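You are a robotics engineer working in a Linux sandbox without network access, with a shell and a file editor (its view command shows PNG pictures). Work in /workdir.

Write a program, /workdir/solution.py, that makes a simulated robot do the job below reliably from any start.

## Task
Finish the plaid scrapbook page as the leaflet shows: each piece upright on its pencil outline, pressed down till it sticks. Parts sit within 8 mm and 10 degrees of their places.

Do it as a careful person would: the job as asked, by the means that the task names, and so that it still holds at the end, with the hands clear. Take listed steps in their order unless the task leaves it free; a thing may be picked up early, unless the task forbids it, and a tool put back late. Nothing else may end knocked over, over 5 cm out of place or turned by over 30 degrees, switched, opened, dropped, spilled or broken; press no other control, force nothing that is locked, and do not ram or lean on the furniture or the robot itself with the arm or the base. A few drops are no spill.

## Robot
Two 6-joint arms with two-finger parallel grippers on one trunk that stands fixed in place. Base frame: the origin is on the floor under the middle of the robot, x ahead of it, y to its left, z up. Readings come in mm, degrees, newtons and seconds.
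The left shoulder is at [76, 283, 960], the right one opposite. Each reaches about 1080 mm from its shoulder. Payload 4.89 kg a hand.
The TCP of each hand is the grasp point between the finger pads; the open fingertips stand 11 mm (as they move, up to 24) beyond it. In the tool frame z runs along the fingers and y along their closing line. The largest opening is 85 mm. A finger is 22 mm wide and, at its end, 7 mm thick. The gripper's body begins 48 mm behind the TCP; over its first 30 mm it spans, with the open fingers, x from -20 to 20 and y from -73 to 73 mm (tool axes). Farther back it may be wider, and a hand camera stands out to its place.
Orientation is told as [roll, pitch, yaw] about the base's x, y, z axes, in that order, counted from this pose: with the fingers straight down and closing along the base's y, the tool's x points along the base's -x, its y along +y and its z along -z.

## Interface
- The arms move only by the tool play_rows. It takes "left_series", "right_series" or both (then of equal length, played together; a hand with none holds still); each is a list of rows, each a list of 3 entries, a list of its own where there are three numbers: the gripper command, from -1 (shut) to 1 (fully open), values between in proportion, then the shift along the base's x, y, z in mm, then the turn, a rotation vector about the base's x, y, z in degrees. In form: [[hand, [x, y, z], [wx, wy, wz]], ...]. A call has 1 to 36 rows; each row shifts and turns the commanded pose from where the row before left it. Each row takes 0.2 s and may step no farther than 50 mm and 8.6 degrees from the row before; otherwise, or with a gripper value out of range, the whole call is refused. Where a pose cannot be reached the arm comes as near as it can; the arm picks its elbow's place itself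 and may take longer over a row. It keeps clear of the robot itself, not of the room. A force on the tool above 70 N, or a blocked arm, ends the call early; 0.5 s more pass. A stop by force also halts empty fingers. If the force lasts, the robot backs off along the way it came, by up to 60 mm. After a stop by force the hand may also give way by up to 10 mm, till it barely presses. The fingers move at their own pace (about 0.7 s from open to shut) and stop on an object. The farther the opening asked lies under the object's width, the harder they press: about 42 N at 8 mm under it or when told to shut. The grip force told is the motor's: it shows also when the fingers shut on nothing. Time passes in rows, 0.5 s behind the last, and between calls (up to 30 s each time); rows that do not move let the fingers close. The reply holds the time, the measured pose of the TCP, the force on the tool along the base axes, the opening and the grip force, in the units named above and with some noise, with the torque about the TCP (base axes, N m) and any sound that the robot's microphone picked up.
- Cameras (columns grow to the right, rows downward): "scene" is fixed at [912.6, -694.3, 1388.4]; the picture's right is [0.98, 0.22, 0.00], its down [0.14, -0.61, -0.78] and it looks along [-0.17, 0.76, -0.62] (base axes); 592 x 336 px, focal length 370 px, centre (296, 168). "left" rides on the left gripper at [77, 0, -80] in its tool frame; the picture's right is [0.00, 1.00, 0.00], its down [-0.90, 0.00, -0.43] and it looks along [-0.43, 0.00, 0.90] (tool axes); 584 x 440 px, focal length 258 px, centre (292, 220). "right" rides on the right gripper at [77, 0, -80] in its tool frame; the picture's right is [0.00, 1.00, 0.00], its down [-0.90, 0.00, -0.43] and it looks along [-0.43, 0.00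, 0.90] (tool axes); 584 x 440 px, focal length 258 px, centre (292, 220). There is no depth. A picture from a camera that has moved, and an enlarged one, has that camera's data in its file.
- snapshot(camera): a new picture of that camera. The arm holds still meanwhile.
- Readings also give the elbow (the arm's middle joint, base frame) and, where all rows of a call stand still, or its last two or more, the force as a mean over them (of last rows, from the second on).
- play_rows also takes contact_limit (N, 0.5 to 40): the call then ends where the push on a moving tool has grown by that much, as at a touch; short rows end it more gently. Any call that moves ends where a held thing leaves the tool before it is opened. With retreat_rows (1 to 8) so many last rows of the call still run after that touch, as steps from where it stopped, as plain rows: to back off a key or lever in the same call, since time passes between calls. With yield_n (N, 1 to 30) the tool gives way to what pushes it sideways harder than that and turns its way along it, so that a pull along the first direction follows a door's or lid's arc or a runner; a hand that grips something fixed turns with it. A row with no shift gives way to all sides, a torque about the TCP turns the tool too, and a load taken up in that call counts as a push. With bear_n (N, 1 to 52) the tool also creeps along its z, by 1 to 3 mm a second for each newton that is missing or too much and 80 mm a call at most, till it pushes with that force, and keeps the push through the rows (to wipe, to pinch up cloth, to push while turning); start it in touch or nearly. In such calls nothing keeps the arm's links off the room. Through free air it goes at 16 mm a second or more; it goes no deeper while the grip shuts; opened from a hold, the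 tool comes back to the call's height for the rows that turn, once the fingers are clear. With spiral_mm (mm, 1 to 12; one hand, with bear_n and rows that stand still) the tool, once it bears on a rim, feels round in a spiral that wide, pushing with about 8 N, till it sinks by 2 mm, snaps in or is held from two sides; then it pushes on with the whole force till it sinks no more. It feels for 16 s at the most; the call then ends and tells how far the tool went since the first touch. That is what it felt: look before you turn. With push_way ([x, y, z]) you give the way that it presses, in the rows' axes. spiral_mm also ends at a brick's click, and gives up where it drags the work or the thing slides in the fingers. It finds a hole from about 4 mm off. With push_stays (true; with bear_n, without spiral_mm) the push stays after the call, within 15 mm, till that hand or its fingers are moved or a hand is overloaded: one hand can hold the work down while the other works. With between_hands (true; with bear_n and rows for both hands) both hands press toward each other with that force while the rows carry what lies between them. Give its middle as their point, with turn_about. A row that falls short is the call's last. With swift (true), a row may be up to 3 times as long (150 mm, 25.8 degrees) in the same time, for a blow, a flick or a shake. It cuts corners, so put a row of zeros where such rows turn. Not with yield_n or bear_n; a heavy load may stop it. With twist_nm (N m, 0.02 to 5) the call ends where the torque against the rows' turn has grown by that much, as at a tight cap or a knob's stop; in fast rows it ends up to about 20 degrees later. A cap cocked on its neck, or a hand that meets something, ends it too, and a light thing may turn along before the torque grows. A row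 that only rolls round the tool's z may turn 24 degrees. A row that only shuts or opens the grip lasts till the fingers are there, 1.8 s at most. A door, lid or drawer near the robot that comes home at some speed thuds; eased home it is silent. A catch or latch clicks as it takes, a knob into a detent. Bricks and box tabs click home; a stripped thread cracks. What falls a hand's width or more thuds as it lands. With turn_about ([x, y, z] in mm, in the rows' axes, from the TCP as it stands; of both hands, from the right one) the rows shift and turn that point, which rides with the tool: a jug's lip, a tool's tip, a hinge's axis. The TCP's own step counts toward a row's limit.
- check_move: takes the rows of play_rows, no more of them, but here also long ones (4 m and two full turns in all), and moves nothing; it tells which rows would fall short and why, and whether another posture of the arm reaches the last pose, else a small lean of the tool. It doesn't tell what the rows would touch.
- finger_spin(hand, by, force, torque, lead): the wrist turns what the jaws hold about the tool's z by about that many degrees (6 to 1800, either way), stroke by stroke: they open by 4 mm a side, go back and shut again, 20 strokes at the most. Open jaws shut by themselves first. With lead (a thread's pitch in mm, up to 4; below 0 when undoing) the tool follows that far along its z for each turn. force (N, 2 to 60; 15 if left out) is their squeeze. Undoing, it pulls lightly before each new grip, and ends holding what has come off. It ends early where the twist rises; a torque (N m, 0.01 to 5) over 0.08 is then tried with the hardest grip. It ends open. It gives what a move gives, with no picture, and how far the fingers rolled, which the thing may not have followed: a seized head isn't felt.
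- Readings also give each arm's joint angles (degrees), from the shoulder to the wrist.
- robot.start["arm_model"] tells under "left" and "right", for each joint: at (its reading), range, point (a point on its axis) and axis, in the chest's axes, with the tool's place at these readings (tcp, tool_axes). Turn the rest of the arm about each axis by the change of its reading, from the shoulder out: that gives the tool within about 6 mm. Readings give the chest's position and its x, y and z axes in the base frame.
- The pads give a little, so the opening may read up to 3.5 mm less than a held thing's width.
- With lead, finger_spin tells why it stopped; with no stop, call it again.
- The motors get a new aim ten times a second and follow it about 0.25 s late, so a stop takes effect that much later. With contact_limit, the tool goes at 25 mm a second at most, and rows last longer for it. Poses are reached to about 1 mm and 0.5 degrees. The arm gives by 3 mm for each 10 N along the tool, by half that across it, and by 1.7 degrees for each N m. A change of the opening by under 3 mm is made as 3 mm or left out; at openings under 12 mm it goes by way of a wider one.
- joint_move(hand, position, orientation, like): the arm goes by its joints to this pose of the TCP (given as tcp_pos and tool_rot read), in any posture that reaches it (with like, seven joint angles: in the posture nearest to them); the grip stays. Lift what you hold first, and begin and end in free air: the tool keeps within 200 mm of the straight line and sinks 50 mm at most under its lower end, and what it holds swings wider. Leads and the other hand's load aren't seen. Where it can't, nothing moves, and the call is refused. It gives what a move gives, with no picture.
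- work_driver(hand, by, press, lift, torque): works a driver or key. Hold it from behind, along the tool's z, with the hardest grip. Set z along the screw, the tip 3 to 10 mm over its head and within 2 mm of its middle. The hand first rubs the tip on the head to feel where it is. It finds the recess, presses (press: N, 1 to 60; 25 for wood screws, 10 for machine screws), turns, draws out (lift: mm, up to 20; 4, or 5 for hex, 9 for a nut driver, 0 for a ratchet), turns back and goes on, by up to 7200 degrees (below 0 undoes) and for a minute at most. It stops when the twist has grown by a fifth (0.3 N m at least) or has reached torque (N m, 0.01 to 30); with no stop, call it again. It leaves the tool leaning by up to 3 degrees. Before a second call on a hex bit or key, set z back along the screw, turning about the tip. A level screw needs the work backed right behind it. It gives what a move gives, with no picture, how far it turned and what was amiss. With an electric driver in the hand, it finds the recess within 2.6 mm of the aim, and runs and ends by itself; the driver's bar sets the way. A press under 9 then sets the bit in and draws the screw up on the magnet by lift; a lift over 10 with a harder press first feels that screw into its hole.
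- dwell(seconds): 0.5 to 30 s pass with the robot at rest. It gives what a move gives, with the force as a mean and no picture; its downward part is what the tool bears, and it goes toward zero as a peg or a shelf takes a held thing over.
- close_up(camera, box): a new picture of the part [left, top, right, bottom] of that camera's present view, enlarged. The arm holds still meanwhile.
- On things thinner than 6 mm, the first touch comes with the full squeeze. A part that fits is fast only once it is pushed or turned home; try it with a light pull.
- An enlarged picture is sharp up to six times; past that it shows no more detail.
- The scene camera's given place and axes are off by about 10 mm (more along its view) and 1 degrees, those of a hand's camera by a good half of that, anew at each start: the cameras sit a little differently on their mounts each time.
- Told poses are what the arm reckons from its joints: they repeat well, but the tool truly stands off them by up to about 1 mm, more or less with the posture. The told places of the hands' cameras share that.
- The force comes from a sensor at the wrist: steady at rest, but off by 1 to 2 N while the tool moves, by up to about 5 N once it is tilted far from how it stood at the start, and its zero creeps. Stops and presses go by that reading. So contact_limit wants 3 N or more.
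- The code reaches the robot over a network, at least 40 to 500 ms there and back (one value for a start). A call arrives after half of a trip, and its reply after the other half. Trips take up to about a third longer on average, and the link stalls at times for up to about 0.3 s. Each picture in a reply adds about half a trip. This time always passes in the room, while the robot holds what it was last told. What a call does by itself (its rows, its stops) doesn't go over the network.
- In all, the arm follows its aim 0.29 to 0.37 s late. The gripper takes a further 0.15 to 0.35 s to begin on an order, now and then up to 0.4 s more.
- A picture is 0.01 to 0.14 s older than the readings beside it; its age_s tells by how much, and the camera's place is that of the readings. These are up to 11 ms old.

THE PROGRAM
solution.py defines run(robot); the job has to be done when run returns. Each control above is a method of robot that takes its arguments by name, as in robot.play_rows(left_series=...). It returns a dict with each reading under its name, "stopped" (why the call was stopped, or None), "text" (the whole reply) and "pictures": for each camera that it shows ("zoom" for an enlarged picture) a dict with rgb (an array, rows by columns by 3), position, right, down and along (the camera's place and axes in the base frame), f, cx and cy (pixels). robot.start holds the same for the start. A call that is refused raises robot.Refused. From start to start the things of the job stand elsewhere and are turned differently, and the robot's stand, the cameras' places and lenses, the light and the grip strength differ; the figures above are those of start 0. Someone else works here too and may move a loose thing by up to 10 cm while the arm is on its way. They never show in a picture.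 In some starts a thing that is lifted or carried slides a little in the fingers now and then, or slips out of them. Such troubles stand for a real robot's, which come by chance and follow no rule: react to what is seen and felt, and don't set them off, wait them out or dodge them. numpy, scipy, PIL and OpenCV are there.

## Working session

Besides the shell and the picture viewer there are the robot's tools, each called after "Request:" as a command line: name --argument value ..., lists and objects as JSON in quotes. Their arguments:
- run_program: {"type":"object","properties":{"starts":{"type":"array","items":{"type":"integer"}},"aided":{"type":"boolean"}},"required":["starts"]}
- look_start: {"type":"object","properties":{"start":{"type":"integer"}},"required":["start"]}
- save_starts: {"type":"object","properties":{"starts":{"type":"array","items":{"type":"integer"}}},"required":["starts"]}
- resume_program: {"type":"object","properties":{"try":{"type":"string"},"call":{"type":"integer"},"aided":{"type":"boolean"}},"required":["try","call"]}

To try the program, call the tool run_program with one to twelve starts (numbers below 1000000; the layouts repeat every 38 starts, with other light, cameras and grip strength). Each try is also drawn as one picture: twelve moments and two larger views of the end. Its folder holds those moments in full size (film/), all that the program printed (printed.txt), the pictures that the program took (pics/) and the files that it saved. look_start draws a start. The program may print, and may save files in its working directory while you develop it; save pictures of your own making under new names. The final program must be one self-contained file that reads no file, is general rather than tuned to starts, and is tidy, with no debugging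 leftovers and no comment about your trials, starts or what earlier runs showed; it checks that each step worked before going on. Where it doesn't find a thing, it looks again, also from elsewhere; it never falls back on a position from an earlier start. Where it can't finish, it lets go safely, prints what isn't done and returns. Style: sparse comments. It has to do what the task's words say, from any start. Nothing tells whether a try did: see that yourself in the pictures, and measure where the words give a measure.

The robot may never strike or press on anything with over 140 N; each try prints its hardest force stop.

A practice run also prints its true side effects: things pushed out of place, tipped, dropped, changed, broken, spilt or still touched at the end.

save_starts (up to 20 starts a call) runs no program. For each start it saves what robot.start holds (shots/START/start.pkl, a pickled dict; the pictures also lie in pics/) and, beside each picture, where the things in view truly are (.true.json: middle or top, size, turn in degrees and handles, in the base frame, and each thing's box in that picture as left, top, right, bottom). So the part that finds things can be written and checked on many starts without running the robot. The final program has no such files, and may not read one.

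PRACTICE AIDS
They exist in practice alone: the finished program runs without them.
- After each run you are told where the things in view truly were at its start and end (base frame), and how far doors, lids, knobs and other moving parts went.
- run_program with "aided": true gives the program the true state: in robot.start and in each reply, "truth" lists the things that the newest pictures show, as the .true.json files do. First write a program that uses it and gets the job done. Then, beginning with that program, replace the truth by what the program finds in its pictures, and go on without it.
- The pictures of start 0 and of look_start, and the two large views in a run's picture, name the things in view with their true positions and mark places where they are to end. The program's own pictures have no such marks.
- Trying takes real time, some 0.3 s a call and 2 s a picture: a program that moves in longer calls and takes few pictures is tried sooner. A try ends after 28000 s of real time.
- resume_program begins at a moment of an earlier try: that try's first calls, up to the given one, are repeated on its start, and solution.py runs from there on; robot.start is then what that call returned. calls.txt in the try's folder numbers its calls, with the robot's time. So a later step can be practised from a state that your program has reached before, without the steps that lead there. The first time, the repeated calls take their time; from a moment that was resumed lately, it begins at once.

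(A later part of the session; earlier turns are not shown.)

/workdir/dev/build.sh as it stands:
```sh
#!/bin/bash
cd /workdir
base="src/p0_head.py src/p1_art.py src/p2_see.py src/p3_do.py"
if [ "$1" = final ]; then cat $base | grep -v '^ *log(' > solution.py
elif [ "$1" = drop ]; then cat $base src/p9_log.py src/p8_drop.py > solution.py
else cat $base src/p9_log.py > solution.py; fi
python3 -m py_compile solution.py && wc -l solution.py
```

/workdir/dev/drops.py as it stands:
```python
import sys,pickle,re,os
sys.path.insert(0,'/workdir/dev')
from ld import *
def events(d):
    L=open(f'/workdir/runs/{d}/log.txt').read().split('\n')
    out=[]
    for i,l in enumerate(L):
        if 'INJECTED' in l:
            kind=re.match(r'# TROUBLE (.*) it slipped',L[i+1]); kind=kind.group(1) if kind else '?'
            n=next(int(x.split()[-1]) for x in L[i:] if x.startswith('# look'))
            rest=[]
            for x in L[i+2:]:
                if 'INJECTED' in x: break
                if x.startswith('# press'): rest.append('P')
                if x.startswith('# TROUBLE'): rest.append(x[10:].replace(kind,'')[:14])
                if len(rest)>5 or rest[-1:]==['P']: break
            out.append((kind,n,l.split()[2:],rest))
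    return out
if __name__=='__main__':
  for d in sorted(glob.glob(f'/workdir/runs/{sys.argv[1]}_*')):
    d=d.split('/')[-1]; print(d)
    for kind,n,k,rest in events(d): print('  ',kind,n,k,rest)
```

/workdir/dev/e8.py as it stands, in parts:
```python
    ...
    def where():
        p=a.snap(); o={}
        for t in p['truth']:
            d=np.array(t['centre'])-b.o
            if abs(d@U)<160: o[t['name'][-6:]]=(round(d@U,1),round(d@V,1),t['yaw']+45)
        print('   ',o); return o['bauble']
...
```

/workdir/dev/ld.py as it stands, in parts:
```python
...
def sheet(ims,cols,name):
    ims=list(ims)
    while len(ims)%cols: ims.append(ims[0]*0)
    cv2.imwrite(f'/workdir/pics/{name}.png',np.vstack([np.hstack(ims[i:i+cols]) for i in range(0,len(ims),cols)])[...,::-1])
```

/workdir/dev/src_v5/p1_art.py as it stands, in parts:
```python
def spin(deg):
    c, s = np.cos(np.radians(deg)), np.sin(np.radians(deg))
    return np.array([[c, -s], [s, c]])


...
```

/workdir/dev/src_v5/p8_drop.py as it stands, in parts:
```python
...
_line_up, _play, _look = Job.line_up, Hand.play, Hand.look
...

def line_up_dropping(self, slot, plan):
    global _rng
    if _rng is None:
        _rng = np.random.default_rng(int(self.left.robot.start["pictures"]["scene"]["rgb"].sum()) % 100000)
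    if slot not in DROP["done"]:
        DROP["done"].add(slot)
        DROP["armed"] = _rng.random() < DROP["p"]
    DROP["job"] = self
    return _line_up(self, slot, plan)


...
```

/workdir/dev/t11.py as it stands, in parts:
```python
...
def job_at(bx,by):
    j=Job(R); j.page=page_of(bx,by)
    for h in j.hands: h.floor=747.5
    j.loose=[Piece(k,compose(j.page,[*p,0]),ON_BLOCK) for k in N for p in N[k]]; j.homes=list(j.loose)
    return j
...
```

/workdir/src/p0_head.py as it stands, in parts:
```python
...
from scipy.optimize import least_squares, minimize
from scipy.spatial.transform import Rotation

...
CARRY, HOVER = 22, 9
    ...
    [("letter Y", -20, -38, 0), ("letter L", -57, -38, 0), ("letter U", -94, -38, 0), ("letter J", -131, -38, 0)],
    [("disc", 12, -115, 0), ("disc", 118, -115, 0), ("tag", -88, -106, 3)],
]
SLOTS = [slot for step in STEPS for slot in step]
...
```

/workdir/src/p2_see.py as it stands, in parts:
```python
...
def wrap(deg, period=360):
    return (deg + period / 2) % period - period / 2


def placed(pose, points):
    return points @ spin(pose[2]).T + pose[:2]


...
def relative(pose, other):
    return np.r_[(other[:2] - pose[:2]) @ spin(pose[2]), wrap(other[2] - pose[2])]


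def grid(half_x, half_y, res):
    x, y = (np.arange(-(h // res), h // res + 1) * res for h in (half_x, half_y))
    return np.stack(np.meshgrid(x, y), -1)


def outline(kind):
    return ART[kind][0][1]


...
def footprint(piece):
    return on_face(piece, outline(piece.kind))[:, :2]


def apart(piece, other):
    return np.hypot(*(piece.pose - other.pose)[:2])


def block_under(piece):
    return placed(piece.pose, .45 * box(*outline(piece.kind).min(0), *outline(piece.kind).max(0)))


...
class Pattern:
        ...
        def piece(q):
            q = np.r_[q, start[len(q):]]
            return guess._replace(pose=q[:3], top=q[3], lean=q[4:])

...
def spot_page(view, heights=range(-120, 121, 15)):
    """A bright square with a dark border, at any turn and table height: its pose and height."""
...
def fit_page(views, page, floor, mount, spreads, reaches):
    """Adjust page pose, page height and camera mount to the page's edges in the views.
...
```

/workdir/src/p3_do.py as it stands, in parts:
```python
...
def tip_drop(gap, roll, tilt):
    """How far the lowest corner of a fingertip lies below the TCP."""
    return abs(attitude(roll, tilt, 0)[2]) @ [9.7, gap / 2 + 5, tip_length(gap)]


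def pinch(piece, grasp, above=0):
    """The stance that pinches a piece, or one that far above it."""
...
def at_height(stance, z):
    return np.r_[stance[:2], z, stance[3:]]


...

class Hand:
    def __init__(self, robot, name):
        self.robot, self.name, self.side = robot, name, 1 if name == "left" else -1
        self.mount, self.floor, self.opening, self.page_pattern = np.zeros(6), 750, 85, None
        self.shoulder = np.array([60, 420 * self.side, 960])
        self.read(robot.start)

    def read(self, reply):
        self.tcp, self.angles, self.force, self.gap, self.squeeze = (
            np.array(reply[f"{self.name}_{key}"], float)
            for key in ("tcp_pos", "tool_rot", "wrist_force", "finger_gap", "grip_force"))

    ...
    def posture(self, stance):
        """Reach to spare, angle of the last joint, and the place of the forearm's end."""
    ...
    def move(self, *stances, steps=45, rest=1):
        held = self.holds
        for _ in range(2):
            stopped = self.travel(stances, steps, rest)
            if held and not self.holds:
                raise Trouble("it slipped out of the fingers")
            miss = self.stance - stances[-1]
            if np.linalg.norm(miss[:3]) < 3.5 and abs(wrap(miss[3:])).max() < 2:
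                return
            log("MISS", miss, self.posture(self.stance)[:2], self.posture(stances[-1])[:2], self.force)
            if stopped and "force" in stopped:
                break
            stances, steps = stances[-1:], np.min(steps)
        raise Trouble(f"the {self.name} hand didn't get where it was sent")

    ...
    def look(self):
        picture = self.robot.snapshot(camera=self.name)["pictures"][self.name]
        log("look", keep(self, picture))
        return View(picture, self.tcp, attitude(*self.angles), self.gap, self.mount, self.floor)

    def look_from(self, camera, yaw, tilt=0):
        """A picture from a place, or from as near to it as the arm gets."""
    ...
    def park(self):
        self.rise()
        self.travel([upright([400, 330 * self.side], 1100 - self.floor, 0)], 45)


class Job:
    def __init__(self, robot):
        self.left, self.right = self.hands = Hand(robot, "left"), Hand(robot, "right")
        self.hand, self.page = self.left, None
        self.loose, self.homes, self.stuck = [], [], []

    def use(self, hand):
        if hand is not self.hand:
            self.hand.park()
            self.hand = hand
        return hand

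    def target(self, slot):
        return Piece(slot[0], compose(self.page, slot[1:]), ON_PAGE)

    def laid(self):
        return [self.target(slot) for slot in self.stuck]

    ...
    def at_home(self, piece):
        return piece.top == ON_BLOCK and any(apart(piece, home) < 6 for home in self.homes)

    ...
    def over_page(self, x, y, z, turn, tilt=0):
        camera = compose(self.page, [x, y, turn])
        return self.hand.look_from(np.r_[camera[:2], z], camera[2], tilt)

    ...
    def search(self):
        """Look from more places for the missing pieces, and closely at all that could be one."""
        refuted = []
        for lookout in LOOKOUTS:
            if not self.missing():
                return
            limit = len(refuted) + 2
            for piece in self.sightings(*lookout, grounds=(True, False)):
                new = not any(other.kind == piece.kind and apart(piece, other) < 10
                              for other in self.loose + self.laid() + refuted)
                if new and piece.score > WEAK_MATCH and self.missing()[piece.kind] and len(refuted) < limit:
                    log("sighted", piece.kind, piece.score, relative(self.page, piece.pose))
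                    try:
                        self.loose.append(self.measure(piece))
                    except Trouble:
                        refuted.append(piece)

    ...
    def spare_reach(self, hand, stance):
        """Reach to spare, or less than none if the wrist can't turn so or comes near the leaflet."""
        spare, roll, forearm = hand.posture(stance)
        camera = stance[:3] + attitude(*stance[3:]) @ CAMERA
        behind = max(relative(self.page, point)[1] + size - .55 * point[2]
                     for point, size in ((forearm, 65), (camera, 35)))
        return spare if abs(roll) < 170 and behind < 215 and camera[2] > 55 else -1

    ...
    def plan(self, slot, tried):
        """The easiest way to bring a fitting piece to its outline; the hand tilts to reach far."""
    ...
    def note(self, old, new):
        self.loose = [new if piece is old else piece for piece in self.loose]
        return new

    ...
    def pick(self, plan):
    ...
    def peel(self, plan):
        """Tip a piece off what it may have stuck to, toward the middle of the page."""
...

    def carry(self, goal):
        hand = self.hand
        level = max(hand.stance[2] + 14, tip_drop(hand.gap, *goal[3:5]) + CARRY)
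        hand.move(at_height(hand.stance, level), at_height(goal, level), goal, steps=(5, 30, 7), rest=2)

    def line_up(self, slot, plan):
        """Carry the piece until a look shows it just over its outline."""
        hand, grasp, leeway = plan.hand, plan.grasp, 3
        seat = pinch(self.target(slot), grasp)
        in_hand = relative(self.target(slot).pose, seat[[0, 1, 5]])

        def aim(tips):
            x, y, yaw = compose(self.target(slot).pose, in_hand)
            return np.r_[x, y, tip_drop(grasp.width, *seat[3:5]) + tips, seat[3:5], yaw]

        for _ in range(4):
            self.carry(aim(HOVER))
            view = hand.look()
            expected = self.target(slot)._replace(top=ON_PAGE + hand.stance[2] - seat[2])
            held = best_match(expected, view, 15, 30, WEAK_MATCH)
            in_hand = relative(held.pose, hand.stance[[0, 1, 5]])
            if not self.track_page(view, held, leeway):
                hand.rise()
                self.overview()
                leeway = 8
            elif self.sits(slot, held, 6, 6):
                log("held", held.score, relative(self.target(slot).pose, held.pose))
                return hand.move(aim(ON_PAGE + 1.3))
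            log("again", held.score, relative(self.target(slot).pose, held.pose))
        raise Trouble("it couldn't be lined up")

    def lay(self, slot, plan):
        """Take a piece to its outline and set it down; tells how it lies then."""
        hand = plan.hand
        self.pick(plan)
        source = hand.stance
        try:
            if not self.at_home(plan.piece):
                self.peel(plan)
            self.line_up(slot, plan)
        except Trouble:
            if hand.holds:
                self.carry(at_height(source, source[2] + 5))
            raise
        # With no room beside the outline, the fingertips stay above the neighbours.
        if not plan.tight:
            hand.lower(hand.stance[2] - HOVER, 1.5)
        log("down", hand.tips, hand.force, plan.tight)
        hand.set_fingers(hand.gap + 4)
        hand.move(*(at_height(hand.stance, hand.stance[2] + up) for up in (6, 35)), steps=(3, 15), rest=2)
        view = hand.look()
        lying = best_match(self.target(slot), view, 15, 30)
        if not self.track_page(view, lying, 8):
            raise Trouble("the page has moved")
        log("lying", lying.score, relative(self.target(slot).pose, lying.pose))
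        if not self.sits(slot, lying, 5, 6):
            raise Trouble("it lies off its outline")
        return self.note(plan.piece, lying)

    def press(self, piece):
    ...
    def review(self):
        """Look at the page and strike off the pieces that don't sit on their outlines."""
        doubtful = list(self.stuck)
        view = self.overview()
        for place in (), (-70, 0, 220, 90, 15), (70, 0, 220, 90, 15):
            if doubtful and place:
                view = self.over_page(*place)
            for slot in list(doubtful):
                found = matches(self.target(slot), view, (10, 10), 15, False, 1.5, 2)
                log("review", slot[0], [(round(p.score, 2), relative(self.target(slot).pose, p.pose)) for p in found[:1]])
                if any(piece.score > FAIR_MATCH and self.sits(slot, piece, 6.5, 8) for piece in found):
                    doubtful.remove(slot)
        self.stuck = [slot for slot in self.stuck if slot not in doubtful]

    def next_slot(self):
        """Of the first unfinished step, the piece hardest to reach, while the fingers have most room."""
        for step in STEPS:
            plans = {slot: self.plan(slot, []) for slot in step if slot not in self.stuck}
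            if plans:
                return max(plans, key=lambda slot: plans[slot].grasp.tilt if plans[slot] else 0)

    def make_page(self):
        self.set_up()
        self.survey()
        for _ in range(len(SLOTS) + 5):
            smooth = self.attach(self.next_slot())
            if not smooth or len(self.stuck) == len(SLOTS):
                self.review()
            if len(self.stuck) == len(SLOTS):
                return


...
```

View /workdir/pics/top.png

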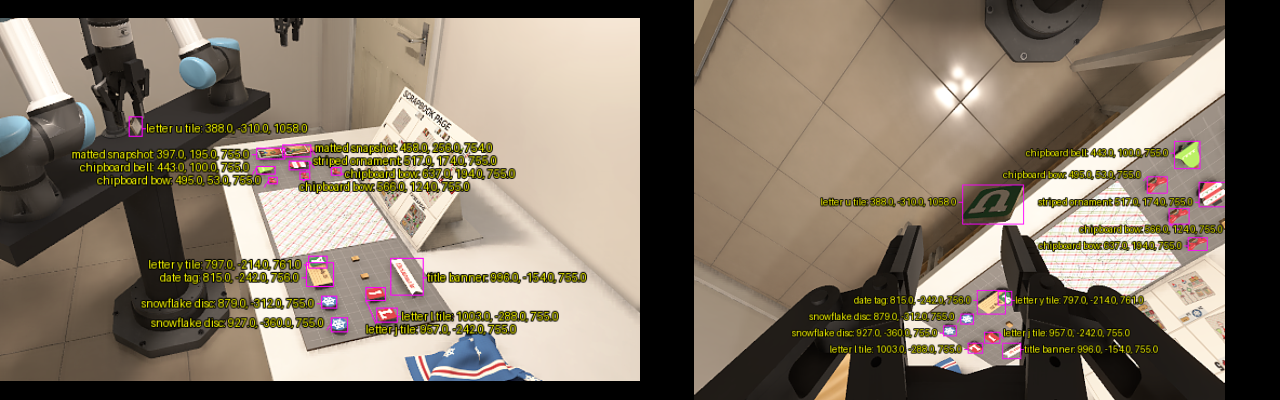

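```bash
cd /workdir; python3 - <<'EOF'
p='src/p3_do.py'; s=open(p).read()
def rep(a,b,n=1):
    global s
    assert s.count(a)==n,(a,s.count(a))
    s=s.replace(a,b)
def between(a,b,new):
    global s
    i=s.index(a); j=s.index(b,i)
    s=s[:i]+new+s[j:]
rep('''class Hand:''','''def cheapest_way(places, tolls):
    """The corners of the cheapest way from the first place to the second, by short hops between places."""
    lengths = cdist(places, places)
    costs = np.where(lengths < 28, lengths * (tolls + tolls[:, None]), 0)
    following = dijkstra(costs, indices=1, return_predecessors=True)[1]
    way = [0]
    while following[way[-1]] >= 0:
        way.append(following[way[-1]])
    return cv2.approxPolyDP(np.float32(places[way]), 5, False)[1:-1, 0]


class Hand:''')
rep('''            if stopped and "force" in stopped:
                break''','''            if np.linalg.norm(self.force) > 8 or "force" in (stopped or ""):
                break''')
between('    def carry(self, goal):','    def line_up(','''    def way_round(self, piece, target, goal):
        """Stances that take a piece round the others rather than over them, where there is room."""
        ends = np.array([relative(self.page, end.pose)[:2] for end in (piece, target)])
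        places = grid(np.ptp(ends[:, 0]) / 2 + 30, 125, 12).reshape(-1, 2) + [ends[:, 0].mean(), 0]
        places = np.vstack([ends, places])

        def stance(place):
            return goal + np.r_[placed(self.page, place) - target.pose[:2], 0, 0, 0, 0]

        tolls = np.array([1. if self.spare_reach(self.hand, stance(place)) > 5 else 1000 for place in places])
        for other in (other for other in self.loose + self.laid() if other is not piece):
            corners = (footprint(other) - self.page[:2]) @ spin(self.page[2])
            gaps = np.maximum(corners.min(0) - places, places - corners.max(0)) - outline(piece.kind).max(0)
            tolls += np.clip(12 - gaps.max(1), 0, 12)
        return [stance(place) for place in cheapest_way(places, tolls)]

    def carry(self, goal, way=()):
        hand = self.hand
        level = max(hand.stance[2] + 14, tip_drop(hand.gap, *goal[3:5]) + CARRY)
        aloft = [at_height(stance, level) for stance in (hand.stance, *way, goal)]
        hand.move(*aloft, goal, steps=[5] + [30] * (len(way) + 1) + [7], rest=2)

''')
rep('def line_up(self, slot, plan):','def line_up(self, slot, plan, way):')
rep('''            self.carry(aim(HOVER))
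            view = hand.look()
''','''            self.carry(aim(HOVER), way)
            view, way = hand.look(), ()
''')
between('        hand = plan.hand\n        self.pick(plan)','        except Trouble:\n            if hand.holds','''        hand, piece, target = plan.hand, plan.piece, self.target(slot)
        fallen = not self.at_home(piece)
        way = [] if fallen else self.way_round(piece, target, pinch(target, plan.grasp))
        self.pick(plan)
        source = hand.stance
        try:
            if fallen:
                self.loosened |= {slot for slot in self.stuck if may_touch(piece, self.target(slot))}
                self.peel(plan)
            self.line_up(slot, plan, way)
''')
rep("        return self.note(plan.piece, lying)","        return self.note(piece, lying)")
rep("self.loose, self.homes, self.stuck = [], [], []","self.loose, self.homes, self.stuck, self.loosened = [], [], [], set()")
rep('''        self.stuck = [slot for slot in self.stuck if slot not in doubtful]
''','''        self.stuck = [slot for slot in self.stuck if slot not in doubtful]

    def press_again(self):
        """Press the pieces that a fallen one may have pulled loose when it was lifted."""
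        for slot in [slot for slot in self.stuck if slot in self.loosened]:
            self.stuck.remove(slot)
            self.use(max(self.hands, key=lambda hand: min(hand.posture(self.above(slot, hand))[0], 40 + (hand is self.hand))))
            self.press(self.target(slot))
            self.stuck.append(slot)
        self.loosened.clear()
''') if 0 else 0
rep('''        self.stuck = [slot for slot in self.stuck if slot not in doubtful]
''','''        self.stuck = [slot for slot in self.stuck if slot not in doubtful]

    def press_again(self):
        """Press the pieces that a fallen one may have pulled loose as it was lifted."""
        for slot in [slot for slot in self.stuck if slot in self.loosened]:
            self.stuck.remove(slot)
            self.press(self.target(slot))
            self.stuck.append(slot)
        self.loosened.clear()
''')
rep('''                self.review()
''','''                self.review()
                self.press_again()
''')
rep('''            if not smooth or len(''','''            if not smooth or self.loosened or len(''')
open(p,'w').write(s)
p='src/p2_see.py'; s=open(p).read()
rep('''def block_under(piece):''','''def may_touch(piece, other):
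    return apart(piece, other) < outline(piece.kind).max() + outline(other.kind).max()


def block_under(piece):''')
open(p,'w').write(s)
p='src/p0_head.py'; s=open(p).read()
rep('''from scipy.spatial.transform''','''from scipy.sparse.csgraph import dijkstra
from scipy.spatial.distance import cdist
from scipy.spatial.transform''')
open(p,'w').write(s)
p='src/p8_drop.py'; s=open(p).read()
rep("def line_up_dropping(self, slot, plan):","def line_up_dropping(self, slot, plan, way):")
rep("return _line_up(self, slot, plan)","return _line_up(self, slot, plan, way)")
open(p,'w').write(s)
EOF
cat > dev/t16.py <<'EOF'
import sys; sys.path.insert(0,'/workdir/dev')
from t11 import *
ims=[]
for b in ((972,-110),(1008,-74)):
    j=job_at(*b); im=np.full((340,900,3),255,np.uint8)
    px=lambda xy:np.int32(((xy-j.page[:2])@spin(j.page[2]))*[1,-1]+[450,170])
    for p in j.loose+[j.target(s) for s in SLOTS]: cv2.polylines(im,[px(footprint(p))],True,(120,120,120),1)
    rng=np.random.default_rng(0); worst=[]
    while len(j.stuck)<16:
        s=j.next_slot(); p=j.plan(s,[]); j.hand=p.hand; T=j.target(s); goal=pinch(T,p.grasp)
        t=time.time(); w=j.way_round(p.piece,T,goal); t=time.time()-t
        pts=np.array([p.piece.pose[:2]]+[x[:2]-goal[:2]+T.pose[:2] for x in w]+[T.pose[:2]])
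        cv2.polylines(im,[px(pts)],False,tuple(map(int,rng.integers(0,220,3))),2)
        worst.append((s[0][:8],len(w),round(t,1),round(np.linalg.norm(np.diff(pts,axis=0),axis=1).sum()),p.hand.name[0],p.grasp.tilt))
        j.loose=[q for q in j.loose if q is not p.piece]; j.stuck.append(s)
    print(worst); ims.append(im)
sheet(ims,1,'top')
EOF
python3 dev/t16.py
```

```text
[('tree sna', 2, 0.1, 265, 'l', 0), ('wreath s', 3, 0.1, 449, 'l', 0), ('bell', 7, 0.1, 430, 'l', 0), ('striped ', 5, 0.1, 357, 'l', 0), ('bauble', 3, 0.1, 407, 'l', 0), ('bow', 5, 0.1, 315, 'l', 0), ('bow', 6, 0.1, 330, 'l', 0), ('bow', 4, 0.1, 497, 'l', 0), ('banner', 7, 0.1, 618, 'r', 35), ('letter L', 7, 0.1, 566, 'r', 15), ('letter Y', 7, 0.1, 405, 'r', 0), ('letter U', 7, 0.1, 445, 'r', 0), ('letter J', 9, 0.1, 600, 'r', 0), ('disc', 6, 0.1, 404, 'r', 0), ('disc', 3, 0.1, 342, 'r', 0), ('tag', 5, 0.1, 341, 'r', 0)]
[('tree sna', 2, 0.1, 265, 'l', 0), ('wreath s', 3, 0.1, 449, 'l', 0), ('bell', 7, 0.1, 430, 'l', 0), ('striped ', 5, 0.1, 357, 'l', 0), ('bauble', 3, 0.1, 407, 'l', 0), ('bow', 5, 0.1, 315, 'l', 0), ('bow', 6, 0.1, 330, 'l', 0), ('bow', 4, 0.1, 497, 'l', 0), ('banner', 7, 0.1, 618, 'l', 45), ('letter L', 7, 0.1, 566, 'r', 25), ('letter J', 8, 0.1, 576, 'r', 25), ('letter Y', 7, 0.1, 405, 'r', 15), ('letter U', 6, 0.1, 434, 'r', 0), ('disc', 6, 0.1, 404, 'r', 0), ('disc', 3, 0.1, 342, 'r', 0), ('tag', 5, 0.1, 341, 'r', 0)]
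```

View /workdir/pics/top.png

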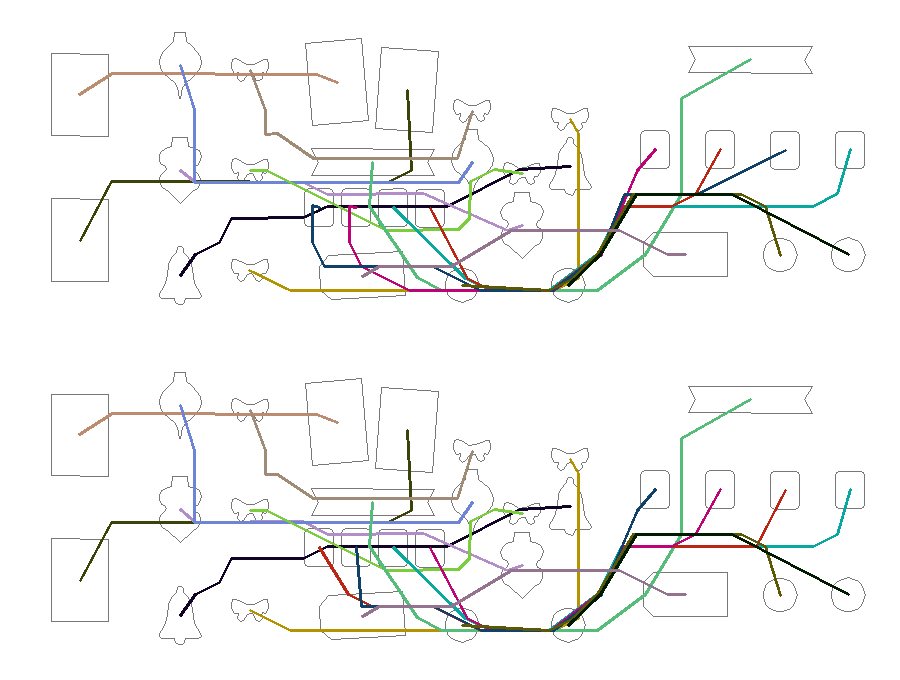

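```bash
cd /workdir; python3 - <<'EOF'
p='src/p3_do.py'; s=open(p).read()
def rep(a,b,n=1):
    global s
    assert s.count(a)==n,(a,s.count(a))
    s=s.replace(a,b)
rep("np.ptp(ends[:, 0]) / 2 + 30","np.ptp(ends[:, 0]) / 2 + 70")
rep('''        for other in (other for other in self.loose + self.laid() if other is not piece):
''','''        others = [(other, 2) for other in self.loose if other is not piece] + [(other, 1) for other in self.laid()]
        for other, weight in others:
''')
rep("tolls += np.clip(12 - gaps.max(1), 0, 12)","tolls += weight * np.clip(10 - gaps.max(1), 0, 10)")
open(p,'w').write(s)
EOF
python3 dev/t16.py | head -1; dev/build.sh drop
```

```text
[('tree sna', 1, 0.1, 259, 'l', 0), ('wreath s', 5, 0.1, 442, 'l', 0), ('bell', 7, 0.1, 438, 'l', 0), ('striped ', 3, 0.1, 380, 'l', 0), ('bauble', 6, 0.1, 450, 'l', 0), ('bow', 4, 0.1, 306, 'l', 0), ('bow', 5, 0.1, 322, 'l', 0), ('bow', 7, 0.1, 558, 'l', 0), ('banner', 3, 0.1, 428, 'r', 35), ('letter L', 7, 0.1, 558, 'r', 15), ('letter Y', 7, 0.1, 405, 'r', 0), ('letter U', 7, 0.1, 437, 'r', 0), ('letter J', 7, 0.1, 590, 'r', 0), ('disc', 5, 0.1, 388, 'r', 0), ('disc', 4, 0.1, 334, 'r', 0), ('tag', 2, 0.1, 339, 'r', 0)]
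1187 solution.py
```

View /workdir/pics/top.png

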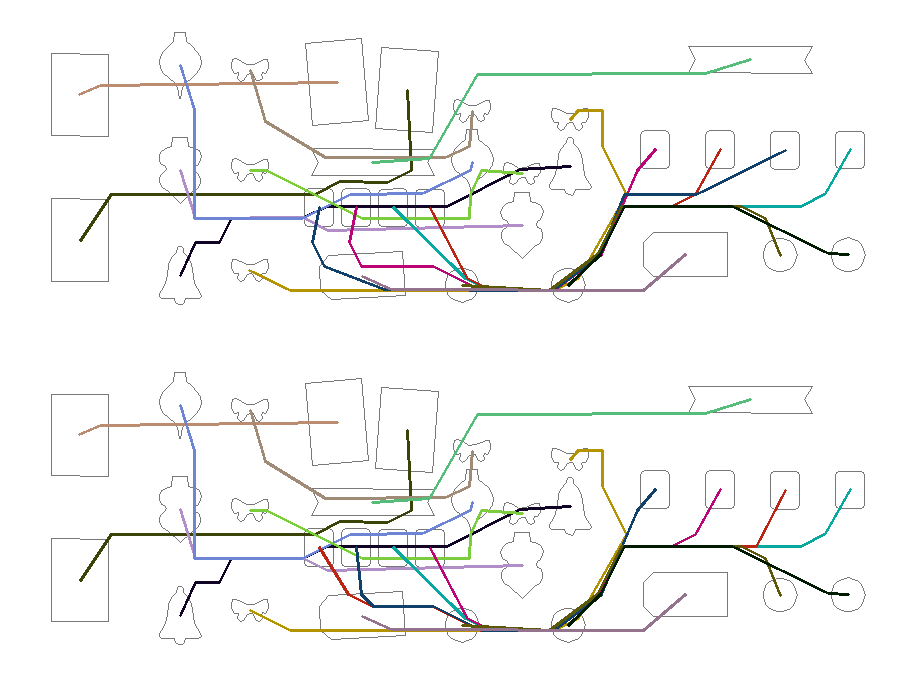

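```bash
cd /workdir; ls -t pics | head -40 | tr '\n' ' '; ls pics | grep -i -e leaf -e step
```

```text
top.png meas.png z.png tile.png a.png b.png cal_left.png cal_right.png rg.png lg.png page.png scenes_36.png scenes_24.png scenes_12.png scenes_0.png 
```

```bash
cd /workdir; cat > dev/e15.py <<'EOF'


def run(robot):
    job = Job(robot)
    hand = job.use(job.right)
    view = hand.look_from(np.array([600, -40, 1280 - hand.floor]), 0)
    page, z = spot_page(view)
    job.page, hand.floor, _ = fit_page([view], page, hand.floor + z, hand.mount, (30, .01, .01), (12, 5))
    job.page[2] = wrap(job.page[2] + 45, 90) - 45
    job.page[2] = -45
    job.over_page(0, 20, 330, 90, -35)
    robot.close_up(camera="right", box=[110, 60, 470, 330])
    hand.park()
EOF
ls runs/0{02,03,04,05}_*/pics/*zoom* 2>/dev/null | head -20; ls runs/*/pics/*zoom*.png | wc -l
```

```text
runs/004_start0/pics/001_zoom.json
runs/004_start0/pics/001_zoom.png
runs/004_start0/pics/002_zoom.json
runs/004_start0/pics/002_zoom.png
runs/004_start0/pics/003_zoom.json
runs/004_start0/pics/003_zoom.png
runs/004_start0/pics/004_zoom.json
runs/004_start0/pics/004_zoom.png
runs/004_start0/pics/005_zoom.json
runs/004_start0/pics/005_zoom.png
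runs/004_start0/pics/006_zoom.json
runs/004_start0/pics/006_zoom.png
runs/005_start1/pics/004_zoom.json
runs/005_start1/pics/004_zoom.png
runs/005_start1/pics/005_zoom.json
runs/005_start1/pics/005_zoom.png
runs/005_start1/pics/006_zoom.json
runs/005_start1/pics/006_zoom.png
runs/005_start1/pics/007_zoom.json
runs/005_start1/pics/007_zoom.png
65
```

```bash
cd /workdir; python3 - <<'EOF'
import cv2,glob,numpy as np
fs=sorted(glob.glob('runs/*/pics/*zoom*.png'))
ims=[]
for f in fs:
    im=cv2.resize(cv2.imread(f),(110,84)); cv2.putText(im,f[6:8]+'/'+f.split('/')[-1][:3],(2,12),0,.4,(0,255,255),1); ims.append(im)
while len(ims)%11: ims.append(ims[0]*0)
cv2.imwrite('pics/top.png',np.vstack([np.hstack(ims[i:i+11]) for i in range(0,len(ims),11)]))
EOF
```

```text
(no output)
```

View /workdir/pics/top.png

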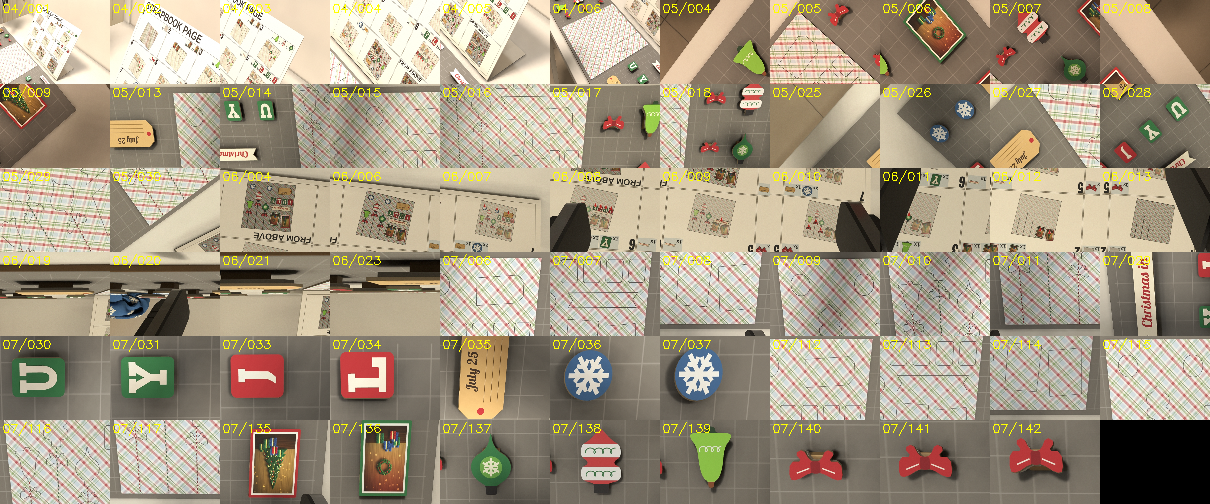

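```bash
cd /workdir; sed -i 's/\[("disc", 12, -115, 0), ("disc", 118, -115, 0), ("tag", -88, -106, 3)\]/[("tag", -88, -106, 3), ("disc", 12, -115, 0), ("disc", 118, -115, 0)]/' src/p0_head.py; grep -n '"tag", -88' src/p0_head.py; python3 dev/t16.py | cut -c300-; dev/build.sh drop
```

```text
37:    [("tag", -88, -106, 3), ("disc", 12, -115, 0), ("disc", 118, -115, 0)],
ter L', 7, 0.1, 558, 'r', 15), ('letter Y', 7, 0.1, 405, 'r', 0), ('letter U', 7, 0.1, 437, 'r', 0), ('letter J', 7, 0.1, 590, 'r', 0), ('tag', 4, 0.1, 334, 'r', 0), ('disc', 2, 0.1, 327, 'r', 0), ('disc', 2, 0.1, 287, 'r', 0)]
ter L', 7, 0.1, 558, 'r', 25), ('letter J', 8, 0.1, 576, 'r', 25), ('letter Y', 7, 0.1, 405, 'r', 15), ('letter U', 7, 0.1, 427, 'r', 0), ('tag', 4, 0.1, 334, 'r', 0), ('disc', 2, 0.1, 327, 'r', 0), ('disc', 2, 0.1, 287, 'r', 0)]
1187 solution.py
```

Request:
run_program --starts '[31,34,35,37]' --aided true

```text
start 31: the program ran to its end; ended at 1324 s after 558 calls; force stops 0; side effects: none; picture: runs/044_start31/film.png
truly, at the start (base frame, mm): chipboard bauble middle [601.0, 254.0, 755.0], turned -45.0 degrees; striped ornament middle [527.0, 180.0, 755.0], turned -45.0 degrees; chipboard bell middle [453.0, 106.0, 755.0], turned -45.0 degrees; chipboard bow middle [647.0, 201.0, 755.0], turned -45.0 degrees; chipboard bow middle [576.0, 131.0, 755.0], turned -45.0 degrees; chipboard bow middle [505.0, 60.0, 755.0], turned -45.0 degrees; matted snapshot middle [509.0, 304.0, 755.0], turned -45.0 degrees; matted snapshot middle [407.0, 202.0, 755.0], turned -45.0 degrees; title banner middle [1008.0, -145.0, 755.0], turned -45.0 degrees; letter j tile middle [969.0, -233.0, 755.0], turned -45.0 degrees; letter u tile middle [877.0,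 -141.0, 755.0], turned -45.0 degrees; letter l tile middle [1015.0, -279.0, 755.0], turned -45.0 degrees; letter y tile middle [923.0, -187.0, 755.0], turned -45.0 degrees; date tag middle [824.0, -237.0, 755.0], turned -45.0 degrees; snowflake disc middle [891.0, -304.0, 755.0], turned -45.0 degrees; snowflake disc middle [939.0, -352.0, 755.0], turned -45.0 degrees
truly, at the end (base frame, mm): chipboard bauble middle [746.0, -20.0, 750.0], turned -45.0 degrees; striped ornament middle [737.0, -99.0, 750.0], turned -46.0 degrees; chipboard bell middle [813.0, -92.0, 750.0], turned -45.0 degrees; chipboard bow middle [782.0, 17.0, 750.0], turned -45.0 degrees; chipboard bow middle [773.0, -64.0, 750.0], turned -45.0 degrees; chipboard bow middle [845.0, -58.0, 750.0], turned -45.0 degrees; matted snapshot middle [706.0, 132.0, 750.0], turned -40.0 degrees; matted snapshot middle [751.0, 77.0, 750.0], turned -49.0 degrees; title banner middle [676.0, 50.0, 750.0], turned -45.0 degrees; letter j tile middle [605.0, 56.0, 751.0], turned -45.0 degrees; letter u tile middle [630.0, 30.0, 750.0], turned -45.0 degrees; letter l tile middle [657.0, 4.0, 750.0], turned -45.0 degrees; letter y tile middle [683.0, -23.0, 750.0], turned -45.0 degrees; date tag middle [587.0, -22.0, 750.0], turned -42.0 degrees; snowflake disc middle [652.0, -99.0, 750.0], turned -45.0 degrees; snowflake disc middle [726.0, -174.0, 750.0], turned -45.0 degrees
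tree snapshot: it slipped out of the fingers
wreath snapshot: it slipped out of the fingers
bell: it slipped out of the fingers
bow: it slipped out of the fingers
banner: it slipped out of the fingers
letter L: it slipped out of the fingers
letter J: it slipped out of the fingers
letter U: it slipped out of the fingers
tag: it slipped out of the fingers
disc: it slipped out of the fingers
All pieces are pressed down on their outlines.

start 34: the program ran to its end; ended at 911 s after 501 calls; force stops 0; side effects: none; picture: runs/044_start34/film.png
truly, at the start (base frame, mm): chipboard bauble middle [566.0, 219.0, 755.0], turned -45.0 degrees; striped ornament middle [492.0, 145.0, 755.0], turned -45.0 degrees; chipboard bell middle [417.0, 71.0, 755.0], turned -45.0 degrees; chipboard bow middle [611.0, 166.0, 755.0], turned -45.0 degrees; chipboard bow middle [541.0, 95.0, 755.0], turned -45.0 degrees; chipboard bow middle [470.0, 25.0, 755.0], turned -45.0 degrees; matted snapshot middle [474.0, 269.0, 755.0], turned -45.0 degrees; matted snapshot middle [371.0, 166.0, 755.0], turned -45.0 degrees; title banner middle [972.0, -180.0, 755.0], turned -45.0 degrees; letter j tile middle [933.0, -269.0, 755.0], turned -45.0 degrees; letter u tile middle [841.0, -177.0, 755.0], turned -45.0 degrees; letter l tile middle [979.0, -315.0, 755.0], turned -45.0 degrees; letter y tile middle [887.0, -223.0, 755.0], turned -45.0 degrees; date tag middle [788.0, -272.0, 755.0], turned -45.0 degrees; snowflake disc middle [856.0, -339.0, 755.0], turned -45.0 degrees; snowflake disc middle [904.0, -388.0, 755.0], turned -45.0 degrees
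truly, at the end (base frame, mm): chipboard bauble middle [709.0, -54.0, 751.0], turned -46.0 degrees; striped ornament middle [700.0, -133.0, 751.0], turned -44.0 degrees; chipboard bell middle [775.0, -126.0, 751.0], turned -46.0 degrees; chipboard bow middle [737.0, -97.0, 750.0], turned -45.0 degrees; chipboard bow middle [809.0, -92.0, 750.0], turned -45.0 degrees; chipboard bow middle [746.0, -17.0, 750.0], turned -45.0 degrees; matted snapshot middle [670.0, 97.0, 750.0], turned -40.0 degrees; matted snapshot middle [715.0, 42.0, 750.0], turned -49.0 degrees; title banner middle [639.0, 16.0, 750.0], turned -45.0 degrees; letter j tile middle [569.0, 21.0, 750.0], turned -45.0 degrees; letter u tile middle [594.0, -5.0, 750.0], turned -46.0 degrees; letter l tile middle [621.0, -31.0, 751.0], turned -45.0 degrees; letter y tile middle [647.0, -57.0, 750.0], turned -45.0 degrees; date tag middle [551.0, -57.0, 750.0], turned -42.0 degrees; snowflake disc middle [616.0, -134.0, 750.0], turned -45.0 degrees; snowflake disc middle [691.0, -208.0, 750.0], turned -45.0 degrees
tree snapshot: it slipped out of the fingers
bell: it slipped out of the fingers
bauble: it slipped out of the fingers
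banner: it slipped out of the fingers
letter Y: it slipped out of the fingers
letter U: it slipped out of the fingers
tag: it slipped out of the fingers
disc: it slipped out of the fingers
All pieces are pressed down on their outlines.

start 35: the program ran to its end; ended at 992 s after 540 calls; force stops 0; side effects: none; picture: runs/044_start35/film.png
truly, at the start (base frame, mm): chipboard bauble middle [566.0, 219.0, 755.0], turned -45.0 degrees; striped ornament middle [492.0, 145.0, 755.0], turned -45.0 degrees; chipboard bell middle [417.0, 71.0, 755.0], turned -45.0 degrees; chipboard bow middle [611.0, 166.0, 755.0], turned -45.0 degrees; chipboard bow middle [541.0, 95.0, 755.0], turned -45.0 degrees; chipboard bow middle [470.0, 25.0, 755.0], turned -45.0 degrees; matted snapshot middle [474.0, 269.0, 755.0], turned -45.0 degrees; matted snapshot middle [371.0, 166.0, 755.0], turned -45.0 degrees; title banner middle [972.0, -180.0, 755.0], turned -45.0 degrees; letter j tile middle [933.0, -269.0, 755.0], turned -45.0 degrees; letter u tile middle [841.0, -177.0, 755.0], turned -45.0 degrees; letter l tile middle [979.0, -315.0, 755.0], turned -45.0 degrees; letter y tile middle [887.0, -223.0, 755.0], turned -45.0 degrees; date tag middle [788.0, -272.0, 755.0], turned -45.0 degrees; snowflake disc middle [856.0, -339.0, 755.0], turned -45.0 degrees; snowflake disc middle [904.0, -388.0, 755.0], turned -45.0 degrees
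truly, at the end (base frame, mm): chipboard bauble middle [707.0, -56.0, 750.0], turned -45.0 degrees; striped ornament middle [698.0, -136.0, 750.0], turned -43.0 degrees; chipboard bell middle [773.0, -127.0, 751.0], turned -46.0 degrees; chipboard bow middle [743.0, -20.0, 750.0], turned -45.0 degrees; chipboard bow middle [734.0, -101.0, 750.0], turned -45.0 degrees; chipboard bow middle [807.0, -94.0, 750.0], turned -45.0 degrees; matted snapshot middle [669.0, 96.0, 750.0], turned -40.0 degrees; matted snapshot middle [711.0, 40.0, 750.0], turned -49.0 degrees; title banner middle [638.0, 14.0, 750.0], turned -45.0 degrees; letter j tile middle [567.0, 19.0, 750.0], turned -45.0 degrees; letter u tile middle [593.0, -7.0, 750.0], turned -45.0 degrees; letter l tile middle [619.0, -33.0, 751.0], turned -45.0 degrees; letter y tile middle [645.0, -58.0, 750.0], turned -45.0 degrees; date tag middle [549.0, -58.0, 750.0], turned -42.0 degrees; snowflake disc middle [613.0, -135.0, 751.0], turned -45.0 degrees; snowflake disc middle [689.0, -211.0, 750.0], turned -46.0 degrees
tree snapshot: it slipped out of the fingers
tree snapshot: the fingers missed it
tree snapshot: the fingers missed it
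tree snapshot: the fingers missed it
wreath snapshot: it slipped out of the fingers
striped ornament: it slipped out of the fingers
bow: it slipped out of the fingers
letter L: it slipped out of the fingers
letter J: it slipped out of the fingers
tag: it slipped out of the fingers
All pieces are pressed down on their outlines.

start 37: the program ran to its end; ended at 1048 s after 571 calls; force stops 0; side effects: none; picture: runs/044_start37/film.png
truly, at the start (base frame, mm): chipboard bauble middle [566.0, 360.0, 755.0], turned -45.0 degrees; striped ornament middle [492.0, 286.0, 755.0], turned -45.0 degrees; chipboard bell middle [417.0, 212.0, 755.0], turned -45.0 degrees; chipboard bow middle [611.0, 307.0, 755.0], turned -45.0 degrees; chipboard bow middle [541.0, 237.0, 755.0], turned -45.0 degrees; chipboard bow middle [470.0, 166.0, 755.0], turned -45.0 degrees; matted snapshot middle [474.0, 410.0, 755.0], turned -45.0 degrees; matted snapshot middle [371.0, 308.0, 755.0], turned -45.0 degrees; title banner middle [972.0, -39.0, 755.0], turned -45.0 degrees; letter j tile middle [933.0, -127.0, 755.0], turned -45.0 degrees; letter u tile middle [841.0, -35.0, 755.0], turned -45.0 degrees; letter l tile middle [979.0, -173.0, 755.0], turned -45.0 degrees; letter y tile middle [887.0, -81.0, 755.0], turned -45.0 degrees; date tag middle [788.0, -131.0, 755.0], turned -45.0 degrees; snowflake disc middle [856.0, -198.0, 755.0], turned -45.0 degrees; snowflake disc middle [904.0, -246.0, 755.0], turned -45.0 degrees
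truly, at the end (base frame, mm): chipboard bauble middle [709.0, 87.0, 750.0], turned -45.0 degrees; striped ornament middle [701.0, 7.0, 750.0], turned -45.0 degrees; chipboard bell middle [777.0, 14.0, 751.0], turned -45.0 degrees; chipboard bow middle [746.0, 123.0, 750.0], turned -45.0 degrees; chipboard bow middle [736.0, 43.0, 750.0], turned -45.0 degrees; chipboard bow middle [809.0, 48.0, 750.0], turned -45.0 degrees; matted snapshot middle [670.0, 239.0, 750.0], turned -40.0 degrees; matted snapshot middle [714.0, 183.0, 750.0], turned -49.0 degrees; title banner middle [639.0, 156.0, 750.0], turned -45.0 degrees; letter j tile middle [570.0, 162.0, 750.0], turned -45.0 degrees; letter u tile middle [595.0, 136.0, 751.0], turned -45.0 degrees; letter l tile middle [621.0, 110.0, 751.0], turned -45.0 degrees; letter y tile middle [647.0, 83.0, 751.0], turned -45.0 degrees; date tag middle [552.0, 84.0, 751.0], turned -42.0 degrees; snowflake disc middle [617.0, 7.0, 751.0], turned -45.0 degrees; snowflake disc middle [692.0, -68.0, 751.0], turned -45.0 degrees
tree snapshot: it slipped out of the fingers
bell: it slipped out of the fingers
striped ornament: it slipped out of the fingers
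tree snapshot: it wasn't found where a hand can take it
bauble: it slipped out of the fingers
bow: it slipped out of the fingers
bow: it slipped out of the fingers
letter Y: it slipped out of the fingers
disc: it slipped out of the fingers
All pieces are pressed down on their outlines.
```

```bash
cd /workdir; python3 dev/drops.py 044
```

```text
044_start31
   tree snapshot 19 ['9', '16'] ['P']
   wreath snapshot 30 ['15', '24'] ['P']
   bell 41 ['19', '26'] ['P']
   bow 61 ['6', '21'] ['P']
   banner 78 ['11', '24'] ['P']
   letter L 89 ['14', '29'] ['P']
   letter J 100 ['13', '30'] ['P']
   letter U 114 ['20', '25'] ['P']
   tag 125 ['4', '21'] ['P']
   disc 136 ['13', '19'] ['P']
044_start34
   tree snapshot 19 ['12', '17'] ['P']
   bell 33 ['15', '26'] ['P']
   bauble 47 ['20', '26'] ['P']
   banner 67 ['7', '24'] ['P']
   letter Y 81 ['13', '23'] ['P']
   letter U 92 ['17', '25'] ['P']
   tag 106 ['6', '21'] ['P']
   disc 117 ['7', '19'] ['P']
044_start35
   tree snapshot 19 ['7', '18'] [' the fingers m', ' the fingers m', ' the fingers m', 'P']
   wreath snapshot 51 ['14', '24'] ['P']
   striped ornament 65 ['8', '21'] ['P']
   bow 82 ['4', '21'] ['P']
   letter L 102 ['11', '28'] ['P']
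   letter J 119 ['25', '34'] ['P']
   tag 130 ['5', '20'] ['P']
044_start37
   tree snapshot 19 ['3', '18'] ['P']
   bell 33 ['3', '26'] ['P']
   striped ornament 44 ['17', '22'] ['P']
   bauble 77 ['15', '26'] ['P']
   bow 91 ['7', '21'] ['P']
   bow 105 ['13', '25'] ['P']
   letter Y 127 ['11', '24'] ['P']
   disc 149 ['4', '19'] ['P']
```

```bash
cd /workdir; f(){ grep -v -e '^# page' runs/$1/log.txt | sed -n "/$2/,\$p" | cut -c1-170 | tr '\n' '|' | sed 's/|# look /, /g' | tr '|' '\n' | head -$3; }; f 044_start35 'INJECTED 7 18' 25; echo; f 044_start37 'INJECTED 17 22' 34
```

```text
# INJECTED 7 18
# TROUBLE tree snapshot it slipped out of the fingers, 19, 20, 21
# sighted tree snapshot 0.63 [-292.7   94.3    6.2], 22, 23, 24
# measured tree snapshot 0.85 [541.5 228.6 -39.5] 11.42 [-11.2 -13.4], 25
# tree snapshot left (0, -12, 0, 57.0, 180, 0, 2.0, 0) 73.0 seen 0.83 [-292.9   94.3    5.3] [-0.1 -0.4 -0.1]
# grip 52.0 0.0 low 0.35 [0.9 0.4 0.8]
# TROUBLE tree snapshot the fingers missed it, 26, 27, 28
# sighted tree snapshot 0.63 [-292.5   94.4    6.5], 29, 30, 31
# measured tree snapshot 0.85 [542.1 228.5 -39.3] 11.71 [-11.6 -13.5], 32
# tree snapshot left (0, -26, 0, 57.0, 0, 0, 2.6, 0) 73.0 seen 0.83 [-292.9   94.3    5.5] [-0.6 -0.5 -0.1]
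# grip 52.0 0.1 low -0.04 [-0.2  0.5  0.5]
# TROUBLE tree snapshot the fingers missed it, 33, 34, 35
# sighted tree snapshot 0.63 [-292.4   93.9    6.4], 36, 37, 38
# measured tree snapshot 0.85 [541.9 228.2 -39.5] 11.41 [-11.4 -13.5], 39
# tree snapshot left (0, 0, 0, 57.0, 180, 0, 2.0, 0) 73.0 seen 0.83 [-292.4   94.1    5.5] [-0.1 -0.3  0.1]
# grip 52.9 0.1 low 0.15 [-0.4  0.4  0.7]
# TROUBLE tree snapshot the fingers missed it, 40, 41, 42
# sighted tree snapshot 0.67 [-287.2   94.4    6.3], 43, 44, 45
# measured tree snapshot 0.85 [545.6 224.5 -39.4] 14.22 [ -4.5 -14.9], 46
# tree snapshot left (0, 24, 0, 57.0, 0, 0, 4.0, 0) 73.0 seen 0.85 [-287.6   94.3    5.5] [-0.5  0.  -0. ]
# grip 57.3 18.7 low -0.15 [-0.2  0.9  0.7], 47
# held 0.86 [-0.5 -0.6  0.5]
# down 2.14 [-1.3  0.   1.5] False, 48
# lying 0.88 [ 0.2  0.5 -0.2]
# press [-7.4  3.1 24.6] 4.92, 49

# INJECTED 17 22
# TROUBLE striped ornament it slipped out of the fingers, 44, 45, 46
# sighted striped ornament 0.94 [ 65.7 -54.2  -0. ], 47, 48, 49
# measured striped ornament 0.96 [688.5  13.2 -44.9] 4.91 [-0.   0.4], 50
# striped ornament right (0, 12, 0, 42.0, 0, 0, 4.0, 0) 58.0 seen 0.95 [ 62.6 -53.6   0. ] [ 0.  -0.1  0. ]
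# grip 41.5 17.9 low 0.42 [-0.4  0.6  0.8], 51
# held 0.94 [-1.2 -1.6  0.4]
# down 0.55 [-0.9  0.3  2.3] False, 52
# lying 0.95 [-0.  -0.2  0.4]
# press [-5.6 -3.3 23.9] 4.76, 53
# review tree snapshot []
# review wreath snapshot []
# review bell []
# review striped ornament [], 54
# review tree snapshot []
# review wreath snapshot [(0.23, array([-3.5, 20.3, -0.2]))]
# review bell []
# review striped ornament [], 55
# review tree snapshot []
# review wreath snapshot []
# review bell []
# review striped ornament []
# TROUBLE tree snapshot it wasn't found where a hand can take it, 56, 57, 58
# sighted striped ornament 0.94 [ 74.6 -56.    0.4], 59, 60, 61
# measured striped ornament 0.96 [695.1   5.9 -44.6] 5.33 [-0.   0.5]
# sighted bell 0.89 [122.3   2.5   0.1], 62, 63, 64
# measured bell 0.93 [771.4  13.7 -45.1] 4.88 [ 0.2 -0.5]
# sighted wreath snapshot 0.8 [-47.5  76.9  -3.8], 65, 66, 67
# measured wreath snapshot 0.89 [708.2 182.6 -48.7] 5.15 [-0.2  0.5]
# sighted tree snapshot 0.74 [-116.4   85.3    5.2], 68, 69, 70
# measured tree snapshot 0.86 [664.7 238.1 -39.7] 4.93 [-0.1  0.4], 71
# tree snapshot left (0, 8, 0, 57.0, 0, 0, 4.0, 0) 65.86 seen 0.87 [-113.7   87.5    5.3] [-0.1 -0.2  0. ]
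# press [-5.1  1.3 24.7] 5.03, 72
# review tree snapshot [(0.81, array([-0.3,  0.1,  0. ]))], 73
```

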